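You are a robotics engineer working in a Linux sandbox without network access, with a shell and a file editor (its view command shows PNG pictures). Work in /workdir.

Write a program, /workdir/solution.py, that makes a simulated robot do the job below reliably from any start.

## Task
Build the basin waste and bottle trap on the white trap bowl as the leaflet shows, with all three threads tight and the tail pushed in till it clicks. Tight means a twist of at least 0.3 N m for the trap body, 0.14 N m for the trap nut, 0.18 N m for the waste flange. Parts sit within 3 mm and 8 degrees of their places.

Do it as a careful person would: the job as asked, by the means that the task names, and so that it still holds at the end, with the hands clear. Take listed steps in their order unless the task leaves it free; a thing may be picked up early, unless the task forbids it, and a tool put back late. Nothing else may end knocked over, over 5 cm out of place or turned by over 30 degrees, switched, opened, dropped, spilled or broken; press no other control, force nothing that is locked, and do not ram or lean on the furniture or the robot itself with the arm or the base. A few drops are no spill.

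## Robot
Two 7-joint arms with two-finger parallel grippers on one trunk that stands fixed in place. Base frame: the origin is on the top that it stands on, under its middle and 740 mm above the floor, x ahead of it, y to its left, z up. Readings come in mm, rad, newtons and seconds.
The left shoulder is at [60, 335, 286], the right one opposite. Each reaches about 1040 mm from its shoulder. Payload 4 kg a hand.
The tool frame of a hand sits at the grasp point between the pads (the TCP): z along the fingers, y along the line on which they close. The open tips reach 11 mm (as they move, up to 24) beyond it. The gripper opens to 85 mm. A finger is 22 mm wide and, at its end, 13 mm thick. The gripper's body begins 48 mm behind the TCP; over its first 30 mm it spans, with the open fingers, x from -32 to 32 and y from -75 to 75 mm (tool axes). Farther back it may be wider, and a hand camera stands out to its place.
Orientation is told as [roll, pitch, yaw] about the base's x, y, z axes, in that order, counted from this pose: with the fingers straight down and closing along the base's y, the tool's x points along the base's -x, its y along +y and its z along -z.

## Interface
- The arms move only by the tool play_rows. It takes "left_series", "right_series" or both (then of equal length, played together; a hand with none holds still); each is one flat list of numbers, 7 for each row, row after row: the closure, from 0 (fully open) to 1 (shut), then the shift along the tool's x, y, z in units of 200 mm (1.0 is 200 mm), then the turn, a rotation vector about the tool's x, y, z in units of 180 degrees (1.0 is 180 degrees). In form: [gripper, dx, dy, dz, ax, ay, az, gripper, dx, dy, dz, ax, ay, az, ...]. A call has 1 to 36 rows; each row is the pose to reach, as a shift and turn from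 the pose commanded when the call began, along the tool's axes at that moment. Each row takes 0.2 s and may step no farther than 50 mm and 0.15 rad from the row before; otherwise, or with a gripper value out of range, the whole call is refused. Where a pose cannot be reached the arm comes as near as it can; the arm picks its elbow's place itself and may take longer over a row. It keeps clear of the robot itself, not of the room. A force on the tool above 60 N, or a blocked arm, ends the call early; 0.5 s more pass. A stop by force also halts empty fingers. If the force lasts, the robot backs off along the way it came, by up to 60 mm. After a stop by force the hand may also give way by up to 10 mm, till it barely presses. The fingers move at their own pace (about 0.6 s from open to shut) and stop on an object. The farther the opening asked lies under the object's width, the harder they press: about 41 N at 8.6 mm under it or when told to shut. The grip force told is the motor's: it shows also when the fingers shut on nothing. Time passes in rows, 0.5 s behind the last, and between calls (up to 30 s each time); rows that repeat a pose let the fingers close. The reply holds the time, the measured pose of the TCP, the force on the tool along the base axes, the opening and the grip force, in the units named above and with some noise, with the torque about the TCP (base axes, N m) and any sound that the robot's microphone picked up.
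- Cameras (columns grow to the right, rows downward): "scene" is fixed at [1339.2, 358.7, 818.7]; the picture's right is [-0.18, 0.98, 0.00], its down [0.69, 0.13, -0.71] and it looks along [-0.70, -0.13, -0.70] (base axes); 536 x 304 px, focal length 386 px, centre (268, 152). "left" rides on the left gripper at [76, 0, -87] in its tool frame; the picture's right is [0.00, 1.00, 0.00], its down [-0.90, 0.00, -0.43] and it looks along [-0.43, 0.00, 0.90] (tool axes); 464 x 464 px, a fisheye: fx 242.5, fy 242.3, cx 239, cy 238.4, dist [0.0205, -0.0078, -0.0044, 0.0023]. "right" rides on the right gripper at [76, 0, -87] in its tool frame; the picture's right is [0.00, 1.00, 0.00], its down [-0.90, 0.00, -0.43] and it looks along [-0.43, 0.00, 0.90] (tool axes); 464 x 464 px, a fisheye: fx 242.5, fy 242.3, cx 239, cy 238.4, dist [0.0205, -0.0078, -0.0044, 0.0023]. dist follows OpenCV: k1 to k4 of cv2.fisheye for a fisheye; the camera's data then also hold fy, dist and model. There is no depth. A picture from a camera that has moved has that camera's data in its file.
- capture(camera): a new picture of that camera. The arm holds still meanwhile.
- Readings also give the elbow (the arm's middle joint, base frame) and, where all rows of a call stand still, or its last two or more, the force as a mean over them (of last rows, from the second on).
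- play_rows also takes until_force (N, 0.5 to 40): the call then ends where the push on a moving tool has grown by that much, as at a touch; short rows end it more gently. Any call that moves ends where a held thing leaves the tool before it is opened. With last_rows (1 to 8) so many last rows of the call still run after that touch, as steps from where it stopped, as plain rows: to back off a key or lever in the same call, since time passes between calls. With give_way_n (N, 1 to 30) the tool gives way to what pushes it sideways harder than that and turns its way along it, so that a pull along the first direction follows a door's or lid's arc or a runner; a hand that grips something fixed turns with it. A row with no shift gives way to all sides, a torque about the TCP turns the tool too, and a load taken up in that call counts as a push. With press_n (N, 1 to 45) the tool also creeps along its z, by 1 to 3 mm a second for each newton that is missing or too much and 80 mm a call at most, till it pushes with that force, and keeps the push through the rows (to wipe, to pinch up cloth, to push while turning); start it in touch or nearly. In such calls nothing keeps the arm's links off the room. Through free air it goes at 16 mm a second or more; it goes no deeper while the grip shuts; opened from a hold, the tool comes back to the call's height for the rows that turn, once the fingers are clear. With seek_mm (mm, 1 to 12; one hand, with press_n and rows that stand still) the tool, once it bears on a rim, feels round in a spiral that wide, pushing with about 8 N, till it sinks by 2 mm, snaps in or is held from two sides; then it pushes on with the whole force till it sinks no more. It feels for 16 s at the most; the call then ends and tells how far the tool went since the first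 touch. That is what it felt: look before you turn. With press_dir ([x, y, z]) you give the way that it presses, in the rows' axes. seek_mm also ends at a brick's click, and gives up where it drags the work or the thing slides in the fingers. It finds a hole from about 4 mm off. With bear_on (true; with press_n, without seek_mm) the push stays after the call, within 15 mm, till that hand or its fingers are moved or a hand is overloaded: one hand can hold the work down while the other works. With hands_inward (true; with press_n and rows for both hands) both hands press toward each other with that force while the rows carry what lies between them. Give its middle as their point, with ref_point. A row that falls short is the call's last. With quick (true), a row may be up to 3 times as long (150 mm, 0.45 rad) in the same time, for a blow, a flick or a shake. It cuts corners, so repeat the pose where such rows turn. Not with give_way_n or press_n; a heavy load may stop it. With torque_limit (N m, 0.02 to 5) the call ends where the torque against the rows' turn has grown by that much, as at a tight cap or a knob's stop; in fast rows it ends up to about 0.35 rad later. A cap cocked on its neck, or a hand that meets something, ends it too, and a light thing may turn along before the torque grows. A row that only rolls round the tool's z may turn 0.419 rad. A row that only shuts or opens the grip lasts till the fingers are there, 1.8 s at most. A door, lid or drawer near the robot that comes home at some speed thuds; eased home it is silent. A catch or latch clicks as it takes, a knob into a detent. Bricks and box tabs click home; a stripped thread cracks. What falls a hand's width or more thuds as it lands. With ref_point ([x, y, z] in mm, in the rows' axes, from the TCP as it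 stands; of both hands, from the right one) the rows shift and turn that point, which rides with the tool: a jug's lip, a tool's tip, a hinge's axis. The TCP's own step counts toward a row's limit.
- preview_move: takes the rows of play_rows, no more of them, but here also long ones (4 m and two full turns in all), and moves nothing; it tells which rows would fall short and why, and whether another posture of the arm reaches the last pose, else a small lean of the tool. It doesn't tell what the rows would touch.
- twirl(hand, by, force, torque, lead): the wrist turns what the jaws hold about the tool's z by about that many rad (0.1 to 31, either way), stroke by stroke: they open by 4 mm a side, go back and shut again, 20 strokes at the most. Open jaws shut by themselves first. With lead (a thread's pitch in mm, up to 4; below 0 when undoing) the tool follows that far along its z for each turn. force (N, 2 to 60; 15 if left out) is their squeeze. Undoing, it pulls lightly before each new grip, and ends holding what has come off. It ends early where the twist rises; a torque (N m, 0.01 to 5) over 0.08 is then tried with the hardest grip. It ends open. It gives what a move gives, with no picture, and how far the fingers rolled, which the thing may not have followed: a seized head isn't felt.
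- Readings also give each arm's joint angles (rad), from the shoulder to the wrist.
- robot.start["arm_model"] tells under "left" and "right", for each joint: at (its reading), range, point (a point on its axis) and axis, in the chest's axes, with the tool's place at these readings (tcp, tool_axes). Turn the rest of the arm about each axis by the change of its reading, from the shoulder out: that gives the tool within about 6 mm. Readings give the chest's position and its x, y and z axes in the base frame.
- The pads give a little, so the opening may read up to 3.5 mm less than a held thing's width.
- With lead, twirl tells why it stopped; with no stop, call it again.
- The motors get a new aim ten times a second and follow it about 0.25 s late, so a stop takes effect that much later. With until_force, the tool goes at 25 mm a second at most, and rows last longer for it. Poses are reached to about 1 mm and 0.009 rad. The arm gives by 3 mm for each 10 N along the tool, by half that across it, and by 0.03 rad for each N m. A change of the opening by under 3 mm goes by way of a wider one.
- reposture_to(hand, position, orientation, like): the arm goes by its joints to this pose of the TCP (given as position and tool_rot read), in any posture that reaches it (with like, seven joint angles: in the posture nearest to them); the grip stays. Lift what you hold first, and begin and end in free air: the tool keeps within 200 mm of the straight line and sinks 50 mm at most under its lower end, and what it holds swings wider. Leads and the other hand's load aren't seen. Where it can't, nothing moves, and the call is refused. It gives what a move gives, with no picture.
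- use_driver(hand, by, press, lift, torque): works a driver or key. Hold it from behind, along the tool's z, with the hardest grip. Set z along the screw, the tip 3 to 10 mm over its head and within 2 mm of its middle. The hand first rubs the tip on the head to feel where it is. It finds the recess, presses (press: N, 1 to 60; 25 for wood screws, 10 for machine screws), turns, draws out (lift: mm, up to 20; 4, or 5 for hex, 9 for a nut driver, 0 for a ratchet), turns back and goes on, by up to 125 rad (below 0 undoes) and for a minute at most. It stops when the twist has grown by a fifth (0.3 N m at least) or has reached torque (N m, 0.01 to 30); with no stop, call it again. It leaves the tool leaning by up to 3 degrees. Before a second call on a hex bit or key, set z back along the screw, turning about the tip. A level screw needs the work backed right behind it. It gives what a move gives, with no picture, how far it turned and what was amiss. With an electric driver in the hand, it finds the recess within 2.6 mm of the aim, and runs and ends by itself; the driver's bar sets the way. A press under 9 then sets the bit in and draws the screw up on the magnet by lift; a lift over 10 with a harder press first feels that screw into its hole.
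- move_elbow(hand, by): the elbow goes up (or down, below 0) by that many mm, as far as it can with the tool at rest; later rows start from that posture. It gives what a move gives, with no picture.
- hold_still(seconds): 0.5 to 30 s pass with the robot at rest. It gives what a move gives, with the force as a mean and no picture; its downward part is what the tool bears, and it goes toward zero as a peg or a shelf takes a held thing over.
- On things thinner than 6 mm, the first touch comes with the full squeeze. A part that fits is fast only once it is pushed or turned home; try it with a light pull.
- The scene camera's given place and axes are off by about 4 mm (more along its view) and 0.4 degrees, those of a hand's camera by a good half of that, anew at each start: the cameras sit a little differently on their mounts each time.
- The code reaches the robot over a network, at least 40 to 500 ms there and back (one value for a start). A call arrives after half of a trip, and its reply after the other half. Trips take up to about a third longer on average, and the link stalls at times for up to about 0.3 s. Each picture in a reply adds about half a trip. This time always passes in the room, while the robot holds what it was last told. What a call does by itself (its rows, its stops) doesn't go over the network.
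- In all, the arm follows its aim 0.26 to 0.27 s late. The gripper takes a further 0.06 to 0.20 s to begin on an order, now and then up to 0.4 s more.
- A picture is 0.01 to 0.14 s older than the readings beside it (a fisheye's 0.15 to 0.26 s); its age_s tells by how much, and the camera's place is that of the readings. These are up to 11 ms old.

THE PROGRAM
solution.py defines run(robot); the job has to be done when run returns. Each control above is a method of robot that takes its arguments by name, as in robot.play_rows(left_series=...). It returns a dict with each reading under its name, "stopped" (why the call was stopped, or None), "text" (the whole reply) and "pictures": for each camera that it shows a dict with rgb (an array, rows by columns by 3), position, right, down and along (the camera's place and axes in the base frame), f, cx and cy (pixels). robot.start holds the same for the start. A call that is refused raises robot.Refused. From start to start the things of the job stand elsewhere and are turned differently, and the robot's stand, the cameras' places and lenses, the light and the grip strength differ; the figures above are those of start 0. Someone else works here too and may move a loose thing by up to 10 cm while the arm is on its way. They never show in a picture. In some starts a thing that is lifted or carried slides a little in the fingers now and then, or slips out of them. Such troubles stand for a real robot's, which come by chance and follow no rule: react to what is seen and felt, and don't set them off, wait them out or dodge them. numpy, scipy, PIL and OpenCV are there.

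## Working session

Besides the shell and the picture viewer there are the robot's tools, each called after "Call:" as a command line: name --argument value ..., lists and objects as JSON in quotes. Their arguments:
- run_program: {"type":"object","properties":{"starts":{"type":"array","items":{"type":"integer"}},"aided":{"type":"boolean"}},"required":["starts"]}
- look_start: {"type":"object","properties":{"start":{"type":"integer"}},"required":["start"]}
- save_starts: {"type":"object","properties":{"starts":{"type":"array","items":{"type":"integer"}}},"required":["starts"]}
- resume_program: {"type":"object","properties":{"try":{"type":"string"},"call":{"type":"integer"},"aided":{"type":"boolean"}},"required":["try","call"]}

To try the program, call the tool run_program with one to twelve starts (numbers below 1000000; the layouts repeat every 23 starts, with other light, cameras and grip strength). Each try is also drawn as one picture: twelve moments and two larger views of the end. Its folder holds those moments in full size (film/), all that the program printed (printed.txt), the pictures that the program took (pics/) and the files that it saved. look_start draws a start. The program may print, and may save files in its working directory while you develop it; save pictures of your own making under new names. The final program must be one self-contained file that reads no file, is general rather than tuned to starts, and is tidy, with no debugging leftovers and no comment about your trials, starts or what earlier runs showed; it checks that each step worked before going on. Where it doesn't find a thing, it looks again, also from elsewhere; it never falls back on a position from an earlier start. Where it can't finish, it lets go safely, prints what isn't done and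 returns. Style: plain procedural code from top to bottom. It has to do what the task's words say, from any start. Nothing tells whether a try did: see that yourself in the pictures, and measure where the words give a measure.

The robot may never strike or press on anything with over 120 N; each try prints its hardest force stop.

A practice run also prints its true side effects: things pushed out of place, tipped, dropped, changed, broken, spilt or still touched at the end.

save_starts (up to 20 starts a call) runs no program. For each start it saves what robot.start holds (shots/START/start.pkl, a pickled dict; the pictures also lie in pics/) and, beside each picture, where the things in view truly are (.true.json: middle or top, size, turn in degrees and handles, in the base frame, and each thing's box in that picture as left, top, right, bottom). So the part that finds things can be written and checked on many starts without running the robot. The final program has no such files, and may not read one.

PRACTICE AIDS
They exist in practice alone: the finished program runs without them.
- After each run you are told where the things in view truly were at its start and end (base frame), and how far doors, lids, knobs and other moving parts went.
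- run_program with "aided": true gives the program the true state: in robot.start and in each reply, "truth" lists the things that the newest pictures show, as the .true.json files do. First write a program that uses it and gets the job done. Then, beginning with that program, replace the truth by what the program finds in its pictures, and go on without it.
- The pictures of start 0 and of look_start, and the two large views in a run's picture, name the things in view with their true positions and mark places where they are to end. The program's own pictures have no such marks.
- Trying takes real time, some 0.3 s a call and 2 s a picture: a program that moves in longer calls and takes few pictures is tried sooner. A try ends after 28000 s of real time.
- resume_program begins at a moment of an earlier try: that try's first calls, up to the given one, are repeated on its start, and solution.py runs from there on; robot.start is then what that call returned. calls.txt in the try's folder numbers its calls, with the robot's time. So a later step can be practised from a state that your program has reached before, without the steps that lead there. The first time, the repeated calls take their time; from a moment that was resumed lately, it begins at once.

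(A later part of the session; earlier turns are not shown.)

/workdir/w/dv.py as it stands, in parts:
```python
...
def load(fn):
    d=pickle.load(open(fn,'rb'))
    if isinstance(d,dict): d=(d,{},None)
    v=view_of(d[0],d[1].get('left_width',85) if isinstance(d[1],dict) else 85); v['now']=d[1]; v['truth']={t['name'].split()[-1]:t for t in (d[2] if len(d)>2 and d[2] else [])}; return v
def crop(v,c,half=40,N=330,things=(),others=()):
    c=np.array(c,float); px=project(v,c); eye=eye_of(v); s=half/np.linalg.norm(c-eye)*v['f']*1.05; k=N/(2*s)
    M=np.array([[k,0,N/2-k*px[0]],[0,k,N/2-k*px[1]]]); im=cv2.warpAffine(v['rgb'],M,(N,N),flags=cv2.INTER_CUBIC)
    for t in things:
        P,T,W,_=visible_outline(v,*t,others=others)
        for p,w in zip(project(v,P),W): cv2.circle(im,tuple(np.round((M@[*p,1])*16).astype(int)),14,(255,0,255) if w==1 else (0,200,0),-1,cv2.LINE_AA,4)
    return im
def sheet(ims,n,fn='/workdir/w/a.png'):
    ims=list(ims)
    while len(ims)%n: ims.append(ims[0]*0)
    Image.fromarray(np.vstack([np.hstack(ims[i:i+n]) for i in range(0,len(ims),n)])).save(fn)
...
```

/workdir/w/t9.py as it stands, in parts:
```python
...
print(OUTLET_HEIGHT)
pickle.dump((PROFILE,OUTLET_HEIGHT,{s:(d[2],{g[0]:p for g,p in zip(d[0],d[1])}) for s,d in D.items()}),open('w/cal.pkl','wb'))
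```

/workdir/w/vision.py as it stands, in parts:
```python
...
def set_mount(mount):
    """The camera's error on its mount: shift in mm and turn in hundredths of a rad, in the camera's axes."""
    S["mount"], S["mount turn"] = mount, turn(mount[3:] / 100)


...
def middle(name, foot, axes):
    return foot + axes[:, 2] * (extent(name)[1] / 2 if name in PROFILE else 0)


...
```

View /workdir/w/a.png

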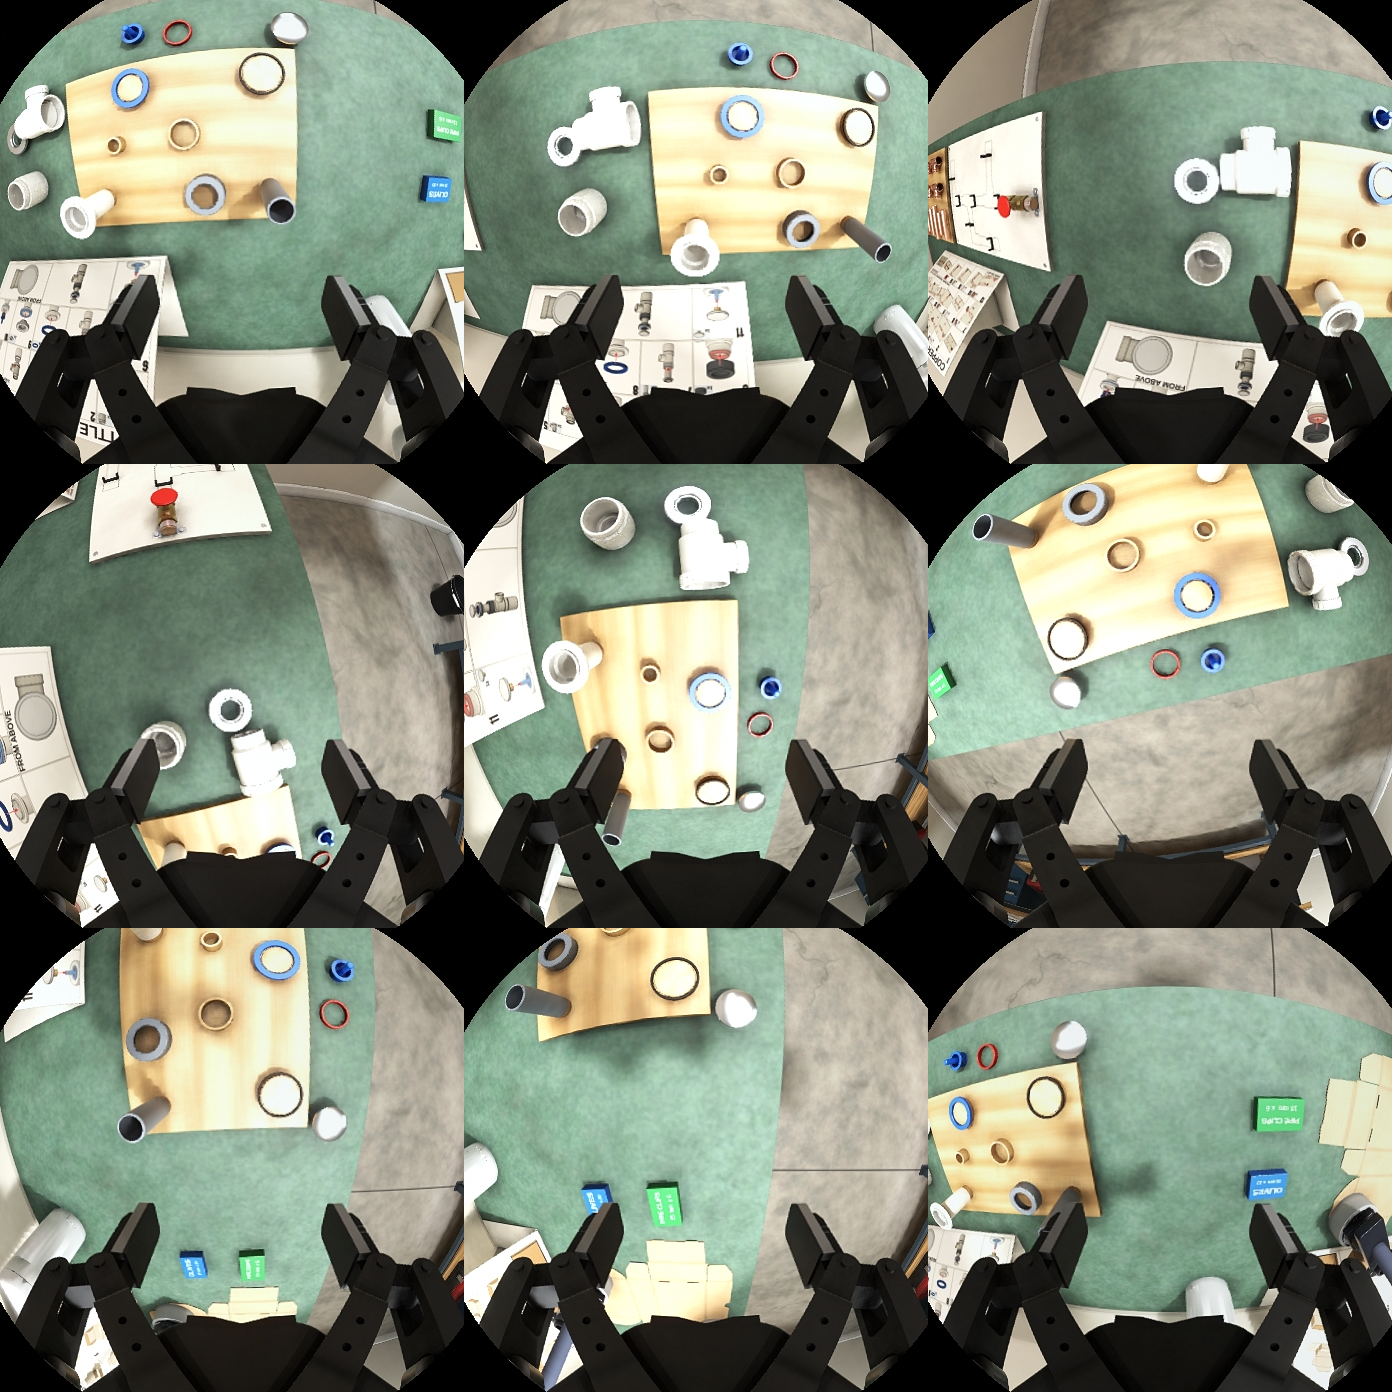

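```bash
cd /workdir && cat > w/shapes.py <<'E'

# Sections of the parts as (radius, height above the foot) corners, in mm.
PROFILE = {
    "bowl": [(0, 0), (27.8, 0), (28, 45.5), (24.2, 45.5), (24.4, 59.6), (21.1, 59.8), (21, 4), (0, 4)],
    "seal": [(24.2, 1), (28, 0.6), (28, 2.9), (24, 2.9)],
    "tube": [(12, 0), (14.2, 0), (14.2, 89.6), (12, 89.8)],
    "body": [(24.7, 0), (28.3, 0), (28.7, 13.2), (25.9, 13.4), (26.1, 59.1), (22, 61.9), (22.2, 77.6), (17.4, 77.5),
             (17.7, 54), (14.2, 54), (14.8, 46), (21, 44), (21.2, 14), (24.1, 14)],
    "outlet": [(13, 18), (16.5, 18), (16.5, 39.6), (18.3, 39.6), (18.4, 50.2), (13.2, 50)],
    "washer": [(16.3, 1), (17.2, 1.2), (19.3, 8.1), (16.2, 8.3)],
    "nut": [(23.2, 0), (26.2, 0), (26.1, 20.2), (16.8, 20), (17, 18.2), (22.5, 17)],
    "tail": [(13.4, 0), (15.8, 0), (16.4, 63), (26.2, 71.2), (27, 76), (18.7, 75.7), (18, 81.2), (16.1, 80),
             (16.6, 68), (13, 67.5)],
    "gasket": [(19, 0.3), (25.6, 0.8), (26.8, 4.7), (19.7, 4.5)],
    "flange": [(13.6, 0), (16, 0), (16, 11), (28, 11.8), (28.8, 17.2), (15.8, 17.2), (15.9, 15), (13.6, 14)],
    "basket": [(0, 0), (12.1, 0), (12.3, 17), (15.2, 17), (15.4, 18.7), (10.6, 18.8), (10.6, 2), (4.6, 2), (4, 42),
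               (0, 42)],
    "cover": [(4.5, 0), (7.4, 0), (7.4, 15), (22.7, 15.2), (23.8, 21), (0, 26), (0, 15), (4.5, 15)],
}
OUTLET_HEIGHT = 34.0
BOARD = np.array([165.0, 117.5, 14.0])
PEGS = [(-120.2, -77.8, 26.5, 24), (-128.7, 72.1, 14, 24), (48.1, -77.8, 25, 24), (108.9, 72.1, 16, 24),
        (-20.5, -6.4, 19, 28), (60.8, -5.7, 11, 31)]
LEAFLET = np.array([210.0, 193.0, 265.0])

E
cat > w/t11.py <<'E'
exec(open('w/dv.py').read())
_,_,C=pickle.load(open('w/cal.pkl','rb'))
ims=[]
for s in (35,36,37,41,42,45):
    m,P=C[s]; set_mount(m)
    for k in (0,1):
        v=load(f'runs/018_start{s}/body{k}.pkl'); f,R=P['body']
        ims.append(crop(v,middle('body',f,R),60,330,[('body',f,R)]))
sheet(ims,4)
# did anything move?
for s in range(35,47):
    fs=sorted(glob.glob(f'runs/018_start{s}/*.pkl'),key=os.path.getmtime); T={}
    for fn in fs:
        d=pickle.load(open(fn,'rb'))
        for t in d[2] or []:
            n=t['name'].split()[-1]; T.setdefault(n,[]).append((d[1]['time_s'],t['centre'],os.path.basename(fn)))
    for n,l in T.items():
        l.sort()
        for a,b in zip(l,l[1:]):
            if np.linalg.norm(np.subtract(a[1],b[1]))>3: print(s,n,a,b)
E
python3 w/t11.py
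```

```text
35 pack (15.7, [203.0, 94.0, 9.0], 'sv0.pkl') (15.7, [281.0, 16.0, 9.0], 'sv0.pkl')
35 pack (15.7, [281.0, 16.0, 9.0], 'sv0.pkl') (34.0, [203.0, 94.0, 9.0], 'sv6.pkl')
35 pack (34.0, [203.0, 94.0, 9.0], 'sv6.pkl') (34.0, [281.0, 16.0, 9.0], 'sv6.pkl')
35 pack (34.0, [281.0, 16.0, 9.0], 'sv6.pkl') (36.5, [203.0, 94.0, 9.0], 'sv7.pkl')
35 pack (36.5, [203.0, 94.0, 9.0], 'sv7.pkl') (36.5, [281.0, 16.0, 9.0], 'sv7.pkl')
35 pack (36.5, [281.0, 16.0, 9.0], 'sv7.pkl') (40.4, [203.0, 94.0, 9.0], 'sv8.pkl')
35 pack (40.4, [203.0, 94.0, 9.0], 'sv8.pkl') (40.4, [281.0, 16.0, 9.0], 'sv8.pkl')
35 pack (40.4, [281.0, 16.0, 9.0], 'sv8.pkl') (43.5, [203.0, 94.0, 9.0], 'nut0.pkl')
35 pack (43.5, [203.0, 94.0, 9.0], 'nut0.pkl') (43.5, [281.0, 16.0, 9.0], 'nut0.pkl')
35 pack (43.5, [281.0, 16.0, 9.0], 'nut0.pkl') (48.0, [203.0, 94.0, 9.0], 'nut1.pkl')
35 pack (48.0, [203.0, 94.0, 9.0], 'nut1.pkl') (48.0, [281.0, 16.0, 9.0], 'nut1.pkl')
35 pack (48.0, [281.0, 16.0, 9.0], 'nut1.pkl') (50.2, [203.0, 94.0, 9.0], 'tube0.pkl')
35 pack (50.2, [203.0, 94.0, 9.0], 'tube0.pkl') (50.2, [281.0, 16.0, 9.0], 'tube0.pkl')
35 pack (50.2, [281.0, 16.0, 9.0], 'tube0.pkl') (54.6, [203.0, 94.0, 9.0], 'tube1.pkl')
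35 pack (54.6, [203.0, 94.0, 9.0], 'tube1.pkl') (54.6, [281.0, 16.0, 9.0], 'tube1.pkl')
35 pack (54.6, [281.0, 16.0, 9.0], 'tube1.pkl') (57.5, [203.0, 94.0, 9.0], 'seal0.pkl')
35 pack (57.5, [203.0, 94.0, 9.0], 'seal0.pkl') (57.5, [281.0, 16.0, 9.0], 'seal0.pkl')
35 pack (57.5, [281.0, 16.0, 9.0], 'seal0.pkl') (62.1, [203.0, 94.0, 9.0], 'seal1.pkl')
35 pack (62.1, [203.0, 94.0, 9.0], 'seal1.pkl') (62.1, [281.0, 16.0, 9.0], 'seal1.pkl')
35 pack (62.1, [281.0, 16.0, 9.0], 'seal1.pkl') (64.6, [203.0, 94.0, 9.0], 'flange0.pkl')
35 pack (64.6, [203.0, 94.0, 9.0], 'flange0.pkl') (64.6, [281.0, 16.0, 9.0], 'flange0.pkl')
35 pack (64.6, [281.0, 16.0, 9.0], 'flange0.pkl') (69.1, [203.0, 94.0, 9.0], 'flange1.pkl')
35 pack (69.1, [203.0, 94.0, 9.0], 'flange1.pkl') (69.1, [281.0, 16.0, 9.0], 'flange1.pkl')
35 pack (69.1, [281.0, 16.0, 9.0], 'flange1.pkl') (72.3, [203.0, 94.0, 9.0], 'body0.pkl')
35 pack (72.3, [203.0, 94.0, 9.0], 'body0.pkl') (72.3, [281.0, 16.0, 9.0], 'body0.pkl')
35 pack (72.3, [281.0, 16.0, 9.0], 'body0.pkl') (76.8, [203.0, 94.0, 9.0], 'body1.pkl')
35 pack (76.8, [203.0, 94.0, 9.0], 'body1.pkl') (76.8, [281.0, 16.0, 9.0], 'body1.pkl')
36 pack (14.5, [203.0, 94.0, 9.0], 'sv0.pkl') (14.5, [281.0, 16.0, 9.0], 'sv0.pkl')
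36 pack (14.5, [281.0, 16.0, 9.0], 'sv0.pkl') (37.2, [203.0, 94.0, 9.0], 'sv6.pkl')
36 pack (37.2, [203.0, 94.0, 9.0], 'sv6.pkl') (37.2, [281.0, 16.0, 9.0], 'sv6.pkl')
36 pack (37.2, [281.0, 16.0, 9.0], 'sv6.pkl') (40.5, [203.0, 94.0, 9.0], 'sv7.pkl')
36 pack (40.5, [203.0, 94.0, 9.0], 'sv7.pkl') (40.5, [281.0, 16.0, 9.0], 'sv7.pkl')
36 pack (40.5, [281.0, 16.0, 9.0], 'sv7.pkl') (45.1, [203.0, 94.0, 9.0], 'sv8.pkl')
36 pack (45.1, [203.0, 94.0, 9.0], 'sv8.pkl') (45.1, [281.0, 16.0, 9.0], 'sv8.pkl')
36 pack (45.1, [281.0, 16.0, 9.0], 'sv8.pkl') (48.9, [203.0, 94.0, 9.0], 'nut0.pkl')
36 pack (48.9, [203.0, 94.0, 9.0], 'nut0.pkl') (48.9, [281.0, 16.0, 9.0], 'nut0.pkl')
36 pack (48.9, [281.0, 16.0, 9.0], 'nut0.pkl') (54.0, [203.0, 94.0, 9.0], 'nut1.pkl')
36 pack (54.0, [203.0, 94.0, 9.0], 'nut1.pkl') (54.0, [281.0, 16.0, 9.0], 'nut1.pkl')
36 pack (54.0, [281.0, 16.0, 9.0], 'nut1.pkl') (57.6, [203.0, 94.0, 9.0], 'basket0.pkl')
36 pack (57.6, [203.0, 94.0, 9.0], 'basket0.pkl') (57.6, [281.0, 16.0, 9.0], 'basket0.pkl')
36 pack (57.6, [281.0, 16.0, 9.0], 'basket0.pkl') (62.8, [203.0, 94.0, 9.0], 'basket1.pkl')
36 pack (62.8, [203.0, 94.0, 9.0], 'basket1.pkl') (62.8, [281.0, 16.0, 9.0], 'basket1.pkl')
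36 pack (62.8, [281.0, 16.0, 9.0], 'basket1.pkl') (66.4, [203.0, 94.0, 9.0], 'tube0.pkl')
36 pack (66.4, [203.0, 94.0, 9.0], 'tube0.pkl') (66.4, [281.0, 16.0, 9.0], 'tube0.pkl')
36 pack (66.4, [281.0, 16.0, 9.0], 'tube0.pkl') (71.6, [203.0, 94.0, 9.0], 'tube1.pkl')
36 pack (71.6, [203.0, 94.0, 9.0], 'tube1.pkl') (71.6, [281.0, 16.0, 9.0], 'tube1.pkl')
36 pack (71.6, [281.0, 16.0, 9.0], 'tube1.pkl') (75.2, [203.0, 94.0, 9.0], 'seal0.pkl')
36 pack (75.2, [203.0, 94.0, 9.0], 'seal0.pkl') (75.2, [281.0, 16.0, 9.0], 'seal0.pkl')
36 pack (75.2, [281.0, 16.0, 9.0], 'seal0.pkl') (80.5, [203.0, 94.0, 9.0], 'seal1.pkl')
36 pack (80.5, [203.0, 94.0, 9.0], 'seal1.pkl') (80.5, [281.0, 16.0, 9.0], 'seal1.pkl')
36 pack (89.1, [281.0, 16.0, 9.0], 'flange1.pkl') (93.1, [203.0, 94.0, 9.0], 'body0.pkl')
37 pack (17.3, [203.0, 94.0, 9.0], 'sv0.pkl') (17.3, [281.0, 16.0, 9.0], 'sv0.pkl')
37 pack (17.3, [281.0, 16.0, 9.0], 'sv0.pkl') (40.1, [203.0, 94.0, 9.0], 'sv6.pkl')
37 pack (40.1, [203.0, 94.0, 9.0], 'sv6.pkl') (40.1, [281.0, 16.0, 9.0], 'sv6.pkl')
37 pack (40.1, [281.0, 16.0, 9.0], 'sv6.pkl') (43.5, [203.0, 94.0, 9.0], 'sv7.pkl')
37 pack (43.5, [203.0, 94.0, 9.0], 'sv7.pkl') (43.5, [281.0, 16.0, 9.0], 'sv7.pkl')
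37 pack (43.5, [281.0, 16.0, 9.0], 'sv7.pkl') (48.1, [203.0, 94.0, 9.0], 'sv8.pkl')
37 pack (48.1, [203.0, 94.0, 9.0], 'sv8.pkl') (48.1, [281.0, 16.0, 9.0], 'sv8.pkl')
37 pack (48.1, [281.0, 16.0, 9.0], 'sv8.pkl') (52.0, [203.0, 94.0, 9.0], 'body0.pkl')
37 pack (52.0, [203.0, 94.0, 9.0], 'body0.pkl') (52.0, [281.0, 16.0, 9.0], 'body0.pkl')
37 pack (52.0, [281.0, 16.0, 9.0], 'body0.pkl') (57.2, [203.0, 94.0, 9.0], 'body1.pkl')
37 pack (57.2, [203.0, 94.0, 9.0], 'body1.pkl') (57.2, [281.0, 16.0, 9.0], 'body1.pkl')
37 pack (57.2, [281.0, 16.0, 9.0], 'body1.pkl') (60.7, [203.0, 94.0, 9.0], 'nut0.pkl')
37 pack (60.7, [203.0, 94.0, 9.0], 'nut0.pkl') (60.7, [281.0, 16.0, 9.0], 'nut0.pkl')
37 pack (60.7, [281.0, 16.0, 9.0], 'nut0.pkl') (65.8, [203.0, 94.0, 9.0], 'nut1.pkl')
37 pack (65.8, [203.0, 94.0, 9.0], 'nut1.pkl') (65.8, [281.0, 16.0, 9.0], 'nut1.pkl')
37 pack (65.8, [281.0, 16.0, 9.0], 'nut1.pkl') (69.3, [203.0, 94.0, 9.0], 'tube0.pkl')
37 pack (69.3, [203.0, 94.0, 9.0], 'tube0.pkl') (69.3, [281.0, 16.0, 9.0], 'tube0.pkl')
37 pack (69.3, [281.0, 16.0, 9.0], 'tube0.pkl') (74.6, [203.0, 94.0, 9.0], 'tube1.pkl')
37 pack (74.6, [203.0, 94.0, 9.0], 'tube1.pkl') (74.6, [281.0, 16.0, 9.0], 'tube1.pkl')
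37 pack (74.6, [281.0, 16.0, 9.0], 'tube1.pkl') (77.6, [203.0, 94.0, 9.0], 'washer0.pkl')
37 pack (77.6, [203.0, 94.0, 9.0], 'washer0.pkl') (77.6, [281.0, 16.0, 9.0], 'washer0.pkl')
37 pack (77.6, [281.0, 16.0, 9.0], 'washer0.pkl') (82.8, [203.0, 94.0, 9.0], 'washer1.pkl')
37 pack (82.8, [203.0, 94.0, 9.0], 'washer1.pkl') (82.8, [281.0, 16.0, 9.0], 'washer1.pkl')
37 pack (82.8, [281.0, 16.0, 9.0], 'washer1.pkl') (85.8, [203.0, 94.0, 9.0], 'seal0.pkl')
37 pack (85.8, [203.0, 94.0, 9.0], 'seal0.pkl') (85.8, [281.0, 16.0, 9.0], 'seal0.pkl')
37 pack (85.8, [281.0, 16.0, 9.0], 'seal0.pkl') (90.9, [203.0, 94.0, 9.0], 'seal1.pkl')
37 pack (90.9, [203.0, 94.0, 9.0], 'seal1.pkl') (90.9, [281.0, 16.0, 9.0], 'seal1.pkl')
37 pack (90.9, [281.0, 16.0, 9.0], 'seal1.pkl') (94.5, [203.0, 94.0, 9.0], 'flange0.pkl')
38 pack (15.9, [203.0, 94.0, 9.0], 'sv0.pkl') (15.9, [281.0, 16.0, 9.0], 'sv0.pkl')
38 pack (15.9, [281.0, 16.0, 9.0], 'sv0.pkl') (36.9, [203.0, 94.0, 9.0], 'sv6.pkl')
38 pack (36.9, [203.0, 94.0, 9.0], 'sv6.pkl') (36.9, [281.0, 16.0, 9.0], 'sv6.pkl')
38 pack (36.9, [281.0, 16.0, 9.0], 'sv6.pkl') (39.8, [203.0, 94.0, 9.0], 'sv7.pkl')
38 pack (39.8, [203.0, 94.0, 9.0], 'sv7.pkl') (39.8, [281.0, 16.0, 9.0], 'sv7.pkl')
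38 pack (39.8, [281.0, 16.0, 9.0], 'sv7.pkl') (44.0, [203.0, 94.0, 9.0], 'sv8.pkl')
38 pack (44.0, [203.0, 94.0, 9.0], 'sv8.pkl') (44.0, [281.0, 16.0, 9.0], 'sv8.pkl')
38 pack (44.0, [281.0, 16.0, 9.0], 'sv8.pkl') (47.7, [203.0, 94.0, 9.0], 'cover0.pkl')
38 pack (47.7, [203.0, 94.0, 9.0], 'cover0.pkl') (47.7, [281.0, 16.0, 9.0], 'cover0.pkl')
38 pack (47.7, [281.0, 16.0, 9.0], 'cover0.pkl') (52.7, [203.0, 94.0, 9.0], 'cover1.pkl')
38 pack (52.7, [203.0, 94.0, 9.0], 'cover1.pkl') (52.7, [281.0, 16.0, 9.0], 'cover1.pkl')
38 pack (52.7, [281.0, 16.0, 9.0], 'cover1.pkl') (56.4, [203.0, 94.0, 9.0], 'tube0.pkl')
38 pack (56.4, [203.0, 94.0, 9.0], 'tube0.pkl') (56.4, [281.0, 16.0, 9.0], 'tube0.pkl')
38 pack (56.4, [281.0, 16.0, 9.0], 'tube0.pkl') (61.3, [203.0, 94.0, 9.0], 'tube1.pkl')
38 pack (61.3, [203.0, 94.0, 9.0], 'tube1.pkl') (61.3, [281.0, 16.0, 9.0], 'tube1.pkl')
38 pack (61.3, [281.0, 16.0, 9.0], 'tube1.pkl') (64.5, [203.0, 94.0, 9.0], 'seal0.pkl')
38 pack (64.5, [203.0, 94.0, 9.0], 'seal0.pkl') (64.5, [281.0, 16.0, 9.0], 'seal0.pkl')
38 pack (64.5, [281.0, 16.0, 9.0], 'seal0.pkl') (69.4, [203.0, 94.0, 9.0], 'seal1.pkl')
38 pack (69.4, [203.0, 94.0, 9.0], 'seal1.pkl') (69.4, [281.0, 16.0, 9.0], 'seal1.pkl')
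38 pack (69.4, [281.0, 16.0, 9.0], 'seal1.pkl') (72.7, [203.0, 94.0, 9.0], 'nut0.pkl')
38 pack (72.7, [203.0, 94.0, 9.0], 'nut0.pkl') (72.7, [281.0, 16.0, 9.0], 'nut0.pkl')
38 pack (72.7, [281.0, 16.0, 9.0], 'nut0.pkl') (77.6, [203.0, 94.0, 9.0], 'nut1.pkl')
38 pack (77.6, [203.0, 94.0, 9.0], 'nut1.pkl') (77.6, [281.0, 16.0, 9.0], 'nut1.pkl')
39 pack (16.9, [239.0, 129.0, 9.0], 'sv0.pkl') (16.9, [317.0, 51.0, 9.0], 'sv0.pkl')
39 pack (36.9, [317.0, 51.0, 9.0], 'sv5.pkl') (41.4, [239.0, 129.0, 9.0], 'sv6.pkl')
39 pack (41.4, [239.0, 129.0, 9.0], 'sv6.pkl') (41.4, [317.0, 51.0, 9.0], 'sv6.pkl')
39 pack (41.4, [317.0, 51.0, 9.0], 'sv6.pkl') (44.9, [239.0, 129.0, 9.0], 'sv7.pkl')
39 pack (44.9, [239.0, 129.0, 9.0], 'sv7.pkl') (44.9, [317.0, 51.0, 9.0], 'sv7.pkl')
39 pack (44.9, [317.0, 51.0, 9.0], 'sv7.pkl') (49.8, [239.0, 129.0, 9.0], 'sv8.pkl')
39 pack (49.8, [239.0, 129.0, 9.0], 'sv8.pkl') (49.8, [317.0, 51.0, 9.0], 'sv8.pkl')
39 pack (49.8, [317.0, 51.0, 9.0], 'sv8.pkl') (53.8, [239.0, 129.0, 9.0], 'basket0.pkl')
39 pack (53.8, [239.0, 129.0, 9.0], 'basket0.pkl') (53.8, [317.0, 51.0, 9.0], 'basket0.pkl')
39 pack (53.8, [317.0, 51.0, 9.0], 'basket0.pkl') (59.3, [239.0, 129.0, 9.0], 'basket1.pkl')
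39 pack (59.3, [239.0, 129.0, 9.0], 'basket1.pkl') (59.3, [317.0, 51.0, 9.0], 'basket1.pkl')
39 pack (59.3, [317.0, 51.0, 9.0], 'basket1.pkl') (62.6, [239.0, 129.0, 9.0], 'nut0.pkl')
39 pack (62.6, [239.0, 129.0, 9.0], 'nut0.pkl') (62.6, [317.0, 51.0, 9.0], 'nut0.pkl')
39 pack (62.6, [317.0, 51.0, 9.0], 'nut0.pkl') (68.0, [239.0, 129.0, 9.0], 'nut1.pkl')
39 pack (68.0, [239.0, 129.0, 9.0], 'nut1.pkl') (68.0, [317.0, 51.0, 9.0], 'nut1.pkl')
39 pack (68.0, [317.0, 51.0, 9.0], 'nut1.pkl') (72.2, [239.0, 129.0, 9.0], 'flange0.pkl')
39 pack (72.2, [239.0, 129.0, 9.0], 'flange0.pkl') (72.2, [317.0, 51.0, 9.0], 'flange0.pkl')
39 pack (72.2, [317.0, 51.0, 9.0], 'flange0.pkl') (77.7, [239.0, 129.0, 9.0], 'flange1.pkl')
39 pack (77.7, [239.0, 129.0, 9.0], 'flange1.pkl') (77.7, [317.0, 51.0, 9.0], 'flange1.pkl')
39 pack (77.7, [317.0, 51.0, 9.0], 'flange1.pkl') (82.3, [239.0, 129.0, 9.0], 'cover0.pkl')
39 pack (82.3, [239.0, 129.0, 9.0], 'cover0.pkl') (82.3, [317.0, 51.0, 9.0], 'cover0.pkl')
39 pack (82.3, [317.0, 51.0, 9.0], 'cover0.pkl') (87.9, [239.0, 129.0, 9.0], 'cover1.pkl')
39 pack (87.9, [239.0, 129.0, 9.0], 'cover1.pkl') (87.9, [317.0, 51.0, 9.0], 'cover1.pkl')
39 pack (87.9, [317.0, 51.0, 9.0], 'cover1.pkl') (92.1, [239.0, 129.0, 9.0], 'tube0.pkl')
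39 pack (92.1, [239.0, 129.0, 9.0], 'tube0.pkl') (92.1, [317.0, 51.0, 9.0], 'tube0.pkl')
39 pack (92.1, [317.0, 51.0, 9.0], 'tube0.pkl') (97.6, [239.0, 129.0, 9.0], 'tube1.pkl')
39 pack (97.6, [239.0, 129.0, 9.0], 'tube1.pkl') (97.6, [317.0, 51.0, 9.0], 'tube1.pkl')
39 pack (97.6, [317.0, 51.0, 9.0], 'tube1.pkl') (101.5, [239.0, 129.0, 9.0], 'seal0.pkl')
39 pack (101.5, [239.0, 129.0, 9.0], 'seal0.pkl') (101.5, [317.0, 51.0, 9.0], 'seal0.pkl')
39 pack (101.5, [317.0, 51.0, 9.0], 'seal0.pkl') (106.9, [239.0, 129.0, 9.0], 'seal1.pkl')
39 pack (106.9, [239.0, 129.0, 9.0], 'seal1.pkl') (106.9, [317.0, 51.0, 9.0], 'seal1.pkl')
40 pack (16.0, [203.0, 94.0, 9.0], 'sv0.pkl') (16.0, [281.0, 16.0, 9.0], 'sv0.pkl')
40 pack (16.0, [281.0, 16.0, 9.0], 'sv0.pkl') (35.6, [203.0, 94.0, 9.0], 'sv6.pkl')
40 pack (35.6, [203.0, 94.0, 9.0], 'sv6.pkl') (35.6, [281.0, 16.0, 9.0], 'sv6.pkl')
40 pack (35.6, [281.0, 16.0, 9.0], 'sv6.pkl') (38.2, [203.0, 94.0, 9.0], 'sv7.pkl')
40 pack (38.2, [203.0, 94.0, 9.0], 'sv7.pkl') (38.2, [281.0, 16.0, 9.0], 'sv7.pkl')
40 pack (38.2, [281.0, 16.0, 9.0], 'sv7.pkl') (42.2, [203.0, 94.0, 9.0], 'sv8.pkl')
40 pack (42.2, [203.0, 94.0, 9.0], 'sv8.pkl') (42.2, [281.0, 16.0, 9.0], 'sv8.pkl')
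40 pack (42.2, [281.0, 16.0, 9.0], 'sv8.pkl') (45.8, [203.0, 94.0, 9.0], 'body0.pkl')
40 pack (45.8, [203.0, 94.0, 9.0], 'body0.pkl') (45.8, [281.0, 16.0, 9.0], 'body0.pkl')
40 pack (45.8, [281.0, 16.0, 9.0], 'body0.pkl') (50.2, [203.0, 94.0, 9.0], 'body1.pkl')
40 pack (50.2, [203.0, 94.0, 9.0], 'body1.pkl') (50.2, [281.0, 16.0, 9.0], 'body1.pkl')
40 pack (50.2, [281.0, 16.0, 9.0], 'body1.pkl') (53.1, [203.0, 94.0, 9.0], 'tube0.pkl')
40 pack (53.1, [203.0, 94.0, 9.0], 'tube0.pkl') (53.1, [281.0, 16.0, 9.0], 'tube0.pkl')
40 pack (53.1, [281.0, 16.0, 9.0], 'tube0.pkl') (57.5, [203.0, 94.0, 9.0], 'tube1.pkl')
40 pack (57.5, [203.0, 94.0, 9.0], 'tube1.pkl') (57.5, [281.0, 16.0, 9.0], 'tube1.pkl')
40 pack (57.5, [281.0, 16.0, 9.0], 'tube1.pkl') (60.2, [203.0, 94.0, 9.0], 'seal0.pkl')
40 pack (60.2, [203.0, 94.0, 9.0], 'seal0.pkl') (60.2, [281.0, 16.0, 9.0], 'seal0.pkl')
40 pack (60.2, [281.0, 16.0, 9.0], 'seal0.pkl') (64.7, [203.0, 94.0, 9.0], 'seal1.pkl')
40 pack (64.7, [203.0, 94.0, 9.0], 'seal1.pkl') (64.7, [281.0, 16.0, 9.0], 'seal1.pkl')
40 pack (64.7, [281.0, 16.0, 9.0], 'seal1.pkl') (67.3, [203.0, 94.0, 9.0], 'flange0.pkl')
40 pack (67.3, [203.0, 94.0, 9.0], 'flange0.pkl') (67.3, [281.0, 16.0, 9.0], 'flange0.pkl')
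40 pack (67.3, [281.0, 16.0, 9.0], 'flange0.pkl') (71.7, [203.0, 94.0, 9.0], 'flange1.pkl')
40 pack (71.7, [203.0, 94.0, 9.0], 'flange1.pkl') (71.7, [281.0, 16.0, 9.0], 'flange1.pkl')
41 pack (16.5, [203.0, 94.0, 9.0], 'sv0.pkl') (16.5, [281.0, 16.0, 9.0], 'sv0.pkl')
41 pack (16.5, [281.0, 16.0, 9.0], 'sv0.pkl') (40.1, [203.0, 94.0, 9.0], 'sv6.pkl')
41 pack (40.1, [203.0, 94.0, 9.0], 'sv6.pkl') (40.1, [281.0, 16.0, 9.0], 'sv6.pkl')
41 pack (40.1, [281.0, 16.0, 9.0], 'sv6.pkl') (43.6, [203.0, 94.0, 9.0], 'sv7.pkl')
41 pack (43.6, [203.0, 94.0, 9.0], 'sv7.pkl') (43.6, [281.0, 16.0, 9.0], 'sv7.pkl')
41 pack (43.6, [281.0, 16.0, 9.0], 'sv7.pkl') (48.3, [203.0, 94.0, 9.0], 'sv8.pkl')
41 pack (48.3, [203.0, 94.0, 9.0], 'sv8.pkl') (48.3, [281.0, 16.0, 9.0], 'sv8.pkl')
41 pack (48.3, [281.0, 16.0, 9.0], 'sv8.pkl') (52.7, [203.0, 94.0, 9.0], 'flange0.pkl')
41 pack (52.7, [203.0, 94.0, 9.0], 'flange0.pkl') (52.7, [281.0, 16.0, 9.0], 'flange0.pkl')
41 pack (52.7, [281.0, 16.0, 9.0], 'flange0.pkl') (58.0, [203.0, 94.0, 9.0], 'flange1.pkl')
41 pack (58.0, [203.0, 94.0, 9.0], 'flange1.pkl') (58.0, [281.0, 16.0, 9.0], 'flange1.pkl')
41 pack (58.0, [281.0, 16.0, 9.0], 'flange1.pkl') (62.4, [203.0, 94.0, 9.0], 'washer0.pkl')
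41 pack (62.4, [203.0, 94.0, 9.0], 'washer0.pkl') (62.4, [281.0, 16.0, 9.0], 'washer0.pkl')
41 pack (62.4, [281.0, 16.0, 9.0], 'washer0.pkl') (67.7, [203.0, 94.0, 9.0], 'washer1.pkl')
41 pack (67.7, [203.0, 94.0, 9.0], 'washer1.pkl') (67.7, [281.0, 16.0, 9.0], 'washer1.pkl')
41 pack (67.7, [281.0, 16.0, 9.0], 'washer1.pkl') (71.5, [203.0, 94.0, 9.0], 'tube0.pkl')
41 pack (71.5, [203.0, 94.0, 9.0], 'tube0.pkl') (71.5, [281.0, 16.0, 9.0], 'tube0.pkl')
41 pack (71.5, [281.0, 16.0, 9.0], 'tube0.pkl') (76.8, [203.0, 94.0, 9.0], 'tube1.pkl')
41 pack (76.8, [203.0, 94.0, 9.0], 'tube1.pkl') (76.8, [281.0, 16.0, 9.0], 'tube1.pkl')
41 pack (76.8, [281.0, 16.0, 9.0], 'tube1.pkl') (80.4, [203.0, 94.0, 9.0], 'seal0.pkl')
41 pack (80.4, [203.0, 94.0, 9.0], 'seal0.pkl') (80.4, [281.0, 16.0, 9.0], 'seal0.pkl')
41 pack (80.4, [281.0, 16.0, 9.0], 'seal0.pkl') (85.8, [203.0, 94.0, 9.0], 'seal1.pkl')
41 pack (85.8, [203.0, 94.0, 9.0], 'seal1.pkl') (85.8, [281.0, 16.0, 9.0], 'seal1.pkl')
42 pack (15.9, [203.0, 94.0, 9.0], 'sv0.pkl') (15.9, [281.0, 16.0, 9.0], 'sv0.pkl')
42 pack (15.9, [281.0, 16.0, 9.0], 'sv0.pkl') (34.5, [203.0, 94.0, 9.0], 'sv6.pkl')
42 pack (34.5, [203.0, 94.0, 9.0], 'sv6.pkl') (34.5, [281.0, 16.0, 9.0], 'sv6.pkl')
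42 pack (34.5, [281.0, 16.0, 9.0], 'sv6.pkl') (38.6, [203.0, 94.0, 9.0], 'sv7.pkl')
42 pack (38.6, [203.0, 94.0, 9.0], 'sv7.pkl') (38.6, [281.0, 16.0, 9.0], 'sv7.pkl')
42 pack (38.6, [281.0, 16.0, 9.0], 'sv7.pkl') (42.6, [203.0, 94.0, 9.0], 'sv8.pkl')
42 pack (42.6, [203.0, 94.0, 9.0], 'sv8.pkl') (42.6, [281.0, 16.0, 9.0], 'sv8.pkl')
42 pack (42.6, [281.0, 16.0, 9.0], 'sv8.pkl') (46.3, [203.0, 94.0, 9.0], 'nut0.pkl')
42 pack (46.3, [203.0, 94.0, 9.0], 'nut0.pkl') (46.3, [281.0, 16.0, 9.0], 'nut0.pkl')
42 pack (46.3, [281.0, 16.0, 9.0], 'nut0.pkl') (50.9, [203.0, 94.0, 9.0], 'nut1.pkl')
42 pack (50.9, [203.0, 94.0, 9.0], 'nut1.pkl') (50.9, [281.0, 16.0, 9.0], 'nut1.pkl')
42 pack (50.9, [281.0, 16.0, 9.0], 'nut1.pkl') (53.4, [203.0, 94.0, 9.0], 'tube0.pkl')
42 pack (53.4, [203.0, 94.0, 9.0], 'tube0.pkl') (53.4, [281.0, 16.0, 9.0], 'tube0.pkl')
42 pack (53.4, [281.0, 16.0, 9.0], 'tube0.pkl') (58.0, [203.0, 94.0, 9.0], 'tube1.pkl')
42 pack (58.0, [203.0, 94.0, 9.0], 'tube1.pkl') (58.0, [281.0, 16.0, 9.0], 'tube1.pkl')
42 pack (58.0, [281.0, 16.0, 9.0], 'tube1.pkl') (60.9, [203.0, 94.0, 9.0], 'seal0.pkl')
42 pack (60.9, [203.0, 94.0, 9.0], 'seal0.pkl') (60.9, [281.0, 16.0, 9.0], 'seal0.pkl')
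42 pack (60.9, [281.0, 16.0, 9.0], 'seal0.pkl') (65.7, [203.0, 94.0, 9.0], 'seal1.pkl')
42 pack (65.7, [203.0, 94.0, 9.0], 'seal1.pkl') (65.7, [281.0, 16.0, 9.0], 'seal1.pkl')
42 pack (65.7, [281.0, 16.0, 9.0], 'seal1.pkl') (68.0, [203.0, 94.0, 9.0], 'basket0.pkl')
42 pack (68.0, [203.0, 94.0, 9.0], 'basket0.pkl') (68.0, [281.0, 16.0, 9.0], 'basket0.pkl')
42 pack (68.0, [281.0, 16.0, 9.0], 'basket0.pkl') (72.6, [203.0, 94.0, 9.0], 'basket1.pkl')
42 pack (72.6, [203.0, 94.0, 9.0], 'basket1.pkl') (72.6, [281.0, 16.0, 9.0], 'basket1.pkl')
42 pack (72.6, [281.0, 16.0, 9.0], 'basket1.pkl') (75.7, [203.0, 94.0, 9.0], 'flange0.pkl')
42 pack (75.7, [203.0, 94.0, 9.0], 'flange0.pkl') (75.7, [281.0, 16.0, 9.0], 'flange0.pkl')
42 pack (75.7, [281.0, 16.0, 9.0], 'flange0.pkl') (80.4, [203.0, 94.0, 9.0], 'flange1.pkl')
42 pack (80.4, [203.0, 94.0, 9.0], 'flange1.pkl') (80.4, [281.0, 16.0, 9.0], 'flange1.pkl')
43 pack (16.0, [203.0, 94.0, 9.0], 'sv0.pkl') (16.0, [281.0, 16.0, 9.0], 'sv0.pkl')
43 pack (16.0, [281.0, 16.0, 9.0], 'sv0.pkl') (35.2, [203.0, 94.0, 9.0], 'sv6.pkl')
43 pack (35.2, [203.0, 94.0, 9.0], 'sv6.pkl') (35.2, [281.0, 16.0, 9.0], 'sv6.pkl')
43 pack (35.2, [281.0, 16.0, 9.0], 'sv6.pkl') (37.8, [203.0, 94.0, 9.0], 'sv7.pkl')
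43 pack (37.8, [203.0, 94.0, 9.0], 'sv7.pkl') (37.8, [281.0, 16.0, 9.0], 'sv7.pkl')
43 pack (37.8, [281.0, 16.0, 9.0], 'sv7.pkl') (41.8, [203.0, 94.0, 9.0], 'sv8.pkl')
43 pack (41.8, [203.0, 94.0, 9.0], 'sv8.pkl') (41.8, [281.0, 16.0, 9.0], 'sv8.pkl')
43 pack (41.8, [281.0, 16.0, 9.0], 'sv8.pkl') (45.0, [203.0, 94.0, 9.0], 'washer0.pkl')
43 pack (45.0, [203.0, 94.0, 9.0], 'washer0.pkl') (45.0, [281.0, 16.0, 9.0], 'washer0.pkl')
43 pack (45.0, [281.0, 16.0, 9.0], 'washer0.pkl') (49.7, [203.0, 94.0, 9.0], 'washer1.pkl')
43 pack (49.7, [203.0, 94.0, 9.0], 'washer1.pkl') (49.7, [281.0, 16.0, 9.0], 'washer1.pkl')
43 pack (49.7, [281.0, 16.0, 9.0], 'washer1.pkl') (52.3, [203.0, 94.0, 9.0], 'tube0.pkl')
43 pack (52.3, [203.0, 94.0, 9.0], 'tube0.pkl') (52.3, [281.0, 16.0, 9.0], 'tube0.pkl')
43 pack (52.3, [281.0, 16.0, 9.0], 'tube0.pkl') (56.9, [203.0, 94.0, 9.0], 'tube1.pkl')
43 pack (56.9, [203.0, 94.0, 9.0], 'tube1.pkl') (56.9, [281.0, 16.0, 9.0], 'tube1.pkl')
43 pack (56.9, [281.0, 16.0, 9.0], 'tube1.pkl') (59.8, [203.0, 94.0, 9.0], 'seal0.pkl')
43 pack (59.8, [203.0, 94.0, 9.0], 'seal0.pkl') (59.8, [281.0, 16.0, 9.0], 'seal0.pkl')
43 pack (59.8, [281.0, 16.0, 9.0], 'seal0.pkl') (64.4, [203.0, 94.0, 9.0], 'seal1.pkl')
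43 pack (64.4, [203.0, 94.0, 9.0], 'seal1.pkl') (64.4, [281.0, 16.0, 9.0], 'seal1.pkl')
43 pack (64.4, [281.0, 16.0, 9.0], 'seal1.pkl') (67.0, [203.0, 94.0, 9.0], 'nut0.pkl')
43 pack (67.0, [203.0, 94.0, 9.0], 'nut0.pkl') (67.0, [281.0, 16.0, 9.0], 'nut0.pkl')
43 pack (67.0, [281.0, 16.0, 9.0], 'nut0.pkl') (71.6, [203.0, 94.0, 9.0], 'nut1.pkl')
43 pack (71.6, [203.0, 94.0, 9.0], 'nut1.pkl') (71.6, [281.0, 16.0, 9.0], 'nut1.pkl')
44 pack (15.8, [203.0, 94.0, 9.0], 'sv0.pkl') (15.8, [281.0, 16.0, 9.0], 'sv0.pkl')
44 pack (15.8, [281.0, 16.0, 9.0], 'sv0.pkl') (35.3, [203.0, 94.0, 9.0], 'sv6.pkl')
44 pack (35.3, [203.0, 94.0, 9.0], 'sv6.pkl') (35.3, [281.0, 16.0, 9.0], 'sv6.pkl')
44 pack (35.3, [281.0, 16.0, 9.0], 'sv6.pkl') (37.9, [203.0, 94.0, 9.0], 'sv7.pkl')
44 pack (37.9, [203.0, 94.0, 9.0], 'sv7.pkl') (37.9, [281.0, 16.0, 9.0], 'sv7.pkl')
44 pack (37.9, [281.0, 16.0, 9.0], 'sv7.pkl') (42.0, [203.0, 94.0, 9.0], 'sv8.pkl')
44 pack (42.0, [203.0, 94.0, 9.0], 'sv8.pkl') (42.0, [281.0, 16.0, 9.0], 'sv8.pkl')
44 pack (42.0, [281.0, 16.0, 9.0], 'sv8.pkl') (45.5, [203.0, 94.0, 9.0], 'body0.pkl')
44 pack (45.5, [203.0, 94.0, 9.0], 'body0.pkl') (45.5, [281.0, 16.0, 9.0], 'body0.pkl')
44 pack (45.5, [281.0, 16.0, 9.0], 'body0.pkl') (50.1, [203.0, 94.0, 9.0], 'body1.pkl')
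44 pack (50.1, [203.0, 94.0, 9.0], 'body1.pkl') (50.1, [281.0, 16.0, 9.0], 'body1.pkl')
44 pack (50.1, [281.0, 16.0, 9.0], 'body1.pkl') (53.8, [203.0, 94.0, 9.0], 'flange0.pkl')
44 pack (53.8, [203.0, 94.0, 9.0], 'flange0.pkl') (53.8, [281.0, 16.0, 9.0], 'flange0.pkl')
44 pack (53.8, [281.0, 16.0, 9.0], 'flange0.pkl') (58.4, [203.0, 94.0, 9.0], 'flange1.pkl')
44 pack (58.4, [203.0, 94.0, 9.0], 'flange1.pkl') (58.4, [281.0, 16.0, 9.0], 'flange1.pkl')
44 pack (58.4, [281.0, 16.0, 9.0], 'flange1.pkl') (61.7, [203.0, 94.0, 9.0], 'tube0.pkl')
44 pack (61.7, [203.0, 94.0, 9.0], 'tube0.pkl') (61.7, [281.0, 16.0, 9.0], 'tube0.pkl')
44 pack (61.7, [281.0, 16.0, 9.0], 'tube0.pkl') (66.3, [203.0, 94.0, 9.0], 'tube1.pkl')
44 pack (66.3, [203.0, 94.0, 9.0], 'tube1.pkl') (66.3, [281.0, 16.0, 9.0], 'tube1.pkl')
44 pack (66.3, [281.0, 16.0, 9.0], 'tube1.pkl') (69.3, [203.0, 94.0, 9.0], 'seal0.pkl')
44 pack (69.3, [203.0, 94.0, 9.0], 'seal0.pkl') (69.3, [281.0, 16.0, 9.0], 'seal0.pkl')
44 pack (69.3, [281.0, 16.0, 9.0], 'seal0.pkl') (74.0, [203.0, 94.0, 9.0], 'seal1.pkl')
44 pack (74.0, [203.0, 94.0, 9.0], 'seal1.pkl') (74.0, [281.0, 16.0, 9.0], 'seal1.pkl')
45 pack (15.9, [203.0, 94.0, 9.0], 'sv0.pkl') (15.9, [281.0, 16.0, 9.0], 'sv0.pkl')
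45 pack (15.9, [281.0, 16.0, 9.0], 'sv0.pkl') (37.8, [203.0, 94.0, 9.0], 'sv6.pkl')
45 pack (37.8, [203.0, 94.0, 9.0], 'sv6.pkl') (37.8, [281.0, 16.0, 9.0], 'sv6.pkl')
45 pack (37.8, [281.0, 16.0, 9.0], 'sv6.pkl') (40.8, [203.0, 94.0, 9.0], 'sv7.pkl')
45 pack (40.8, [203.0, 94.0, 9.0], 'sv7.pkl') (40.8, [281.0, 16.0, 9.0], 'sv7.pkl')
45 pack (40.8, [281.0, 16.0, 9.0], 'sv7.pkl') (45.2, [203.0, 94.0, 9.0], 'sv8.pkl')
45 pack (45.2, [203.0, 94.0, 9.0], 'sv8.pkl') (45.2, [281.0, 16.0, 9.0], 'sv8.pkl')
45 pack (45.2, [281.0, 16.0, 9.0], 'sv8.pkl') (49.0, [203.0, 94.0, 9.0], 'nut0.pkl')
45 pack (49.0, [203.0, 94.0, 9.0], 'nut0.pkl') (49.0, [281.0, 16.0, 9.0], 'nut0.pkl')
45 pack (49.0, [281.0, 16.0, 9.0], 'nut0.pkl') (54.0, [203.0, 94.0, 9.0], 'nut1.pkl')
45 pack (54.0, [203.0, 94.0, 9.0], 'nut1.pkl') (54.0, [281.0, 16.0, 9.0], 'nut1.pkl')
45 pack (54.0, [281.0, 16.0, 9.0], 'nut1.pkl') (57.6, [203.0, 94.0, 9.0], 'flange0.pkl')
45 pack (57.6, [203.0, 94.0, 9.0], 'flange0.pkl') (57.6, [281.0, 16.0, 9.0], 'flange0.pkl')
45 pack (57.6, [281.0, 16.0, 9.0], 'flange0.pkl') (62.8, [203.0, 94.0, 9.0], 'flange1.pkl')
45 pack (62.8, [203.0, 94.0, 9.0], 'flange1.pkl') (62.8, [281.0, 16.0, 9.0], 'flange1.pkl')
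45 pack (62.8, [281.0, 16.0, 9.0], 'flange1.pkl') (65.6, [203.0, 94.0, 9.0], 'tube0.pkl')
45 pack (65.6, [203.0, 94.0, 9.0], 'tube0.pkl') (65.6, [281.0, 16.0, 9.0], 'tube0.pkl')
45 pack (65.6, [281.0, 16.0, 9.0], 'tube0.pkl') (70.8, [203.0, 94.0, 9.0], 'tube1.pkl')
45 pack (70.8, [203.0, 94.0, 9.0], 'tube1.pkl') (70.8, [281.0, 16.0, 9.0], 'tube1.pkl')
45 pack (70.8, [281.0, 16.0, 9.0], 'tube1.pkl') (74.2, [203.0, 94.0, 9.0], 'seal0.pkl')
45 pack (74.2, [203.0, 94.0, 9.0], 'seal0.pkl') (74.2, [281.0, 16.0, 9.0], 'seal0.pkl')
45 pack (74.2, [281.0, 16.0, 9.0], 'seal0.pkl') (79.2, [203.0, 94.0, 9.0], 'seal1.pkl')
45 pack (79.2, [203.0, 94.0, 9.0], 'seal1.pkl') (79.2, [281.0, 16.0, 9.0], 'seal1.pkl')
45 pack (79.2, [281.0, 16.0, 9.0], 'seal1.pkl') (82.2, [203.0, 94.0, 9.0], 'washer0.pkl')
45 pack (82.2, [203.0, 94.0, 9.0], 'washer0.pkl') (82.2, [281.0, 16.0, 9.0], 'washer0.pkl')
46 pack (15.2, [203.0, 94.0, 9.0], 'sv0.pkl') (15.2, [281.0, 16.0, 9.0], 'sv0.pkl')
46 pack (15.2, [281.0, 16.0, 9.0], 'sv0.pkl') (33.9, [203.0, 94.0, 9.0], 'sv6.pkl')
46 pack (33.9, [203.0, 94.0, 9.0], 'sv6.pkl') (33.9, [281.0, 16.0, 9.0], 'sv6.pkl')
46 pack (33.9, [281.0, 16.0, 9.0], 'sv6.pkl') (36.6, [203.0, 94.0, 9.0], 'sv7.pkl')
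46 pack (36.6, [203.0, 94.0, 9.0], 'sv7.pkl') (36.6, [281.0, 16.0, 9.0], 'sv7.pkl')
46 pack (36.6, [281.0, 16.0, 9.0], 'sv7.pkl') (40.7, [203.0, 94.0, 9.0], 'sv8.pkl')
46 pack (40.7, [203.0, 94.0, 9.0], 'sv8.pkl') (40.7, [281.0, 16.0, 9.0], 'sv8.pkl')
46 pack (40.7, [281.0, 16.0, 9.0], 'sv8.pkl') (44.1, [203.0, 94.0, 9.0], 'washer0.pkl')
46 pack (44.1, [203.0, 94.0, 9.0], 'washer0.pkl') (44.1, [281.0, 16.0, 9.0], 'washer0.pkl')
46 pack (44.1, [281.0, 16.0, 9.0], 'washer0.pkl') (48.6, [203.0, 94.0, 9.0], 'washer1.pkl')
46 pack (48.6, [203.0, 94.0, 9.0], 'washer1.pkl') (48.6, [281.0, 16.0, 9.0], 'washer1.pkl')
46 pack (48.6, [281.0, 16.0, 9.0], 'washer1.pkl') (51.4, [203.0, 94.0, 9.0], 'nut0.pkl')
46 pack (51.4, [203.0, 94.0, 9.0], 'nut0.pkl') (51.4, [281.0, 16.0, 9.0], 'nut0.pkl')
46 pack (51.4, [281.0, 16.0, 9.0], 'nut0.pkl') (55.9, [203.0, 94.0, 9.0], 'nut1.pkl')
46 pack (55.9, [203.0, 94.0, 9.0], 'nut1.pkl') (55.9, [281.0, 16.0, 9.0], 'nut1.pkl')
46 pack (55.9, [281.0, 16.0, 9.0], 'nut1.pkl') (58.3, [203.0, 94.0, 9.0], 'tube0.pkl')
46 pack (58.3, [203.0, 94.0, 9.0], 'tube0.pkl') (58.3, [281.0, 16.0, 9.0], 'tube0.pkl')
46 pack (58.3, [281.0, 16.0, 9.0], 'tube0.pkl') (62.8, [203.0, 94.0, 9.0], 'tube1.pkl')
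46 pack (62.8, [203.0, 94.0, 9.0], 'tube1.pkl') (62.8, [281.0, 16.0, 9.0], 'tube1.pkl')
46 pack (62.8, [281.0, 16.0, 9.0], 'tube1.pkl') (65.7, [203.0, 94.0, 9.0], 'seal0.pkl')
46 pack (65.7, [203.0, 94.0, 9.0], 'seal0.pkl') (65.7, [281.0, 16.0, 9.0], 'seal0.pkl')
46 pack (65.7, [281.0, 16.0, 9.0], 'seal0.pkl') (70.4, [203.0, 94.0, 9.0], 'seal1.pkl')
46 pack (70.4, [203.0, 94.0, 9.0], 'seal1.pkl') (70.4, [281.0, 16.0, 9.0], 'seal1.pkl')
46 pack (70.4, [281.0, 16.0, 9.0], 'seal1.pkl') (73.3, [203.0, 94.0, 9.0], 'cover0.pkl')
```

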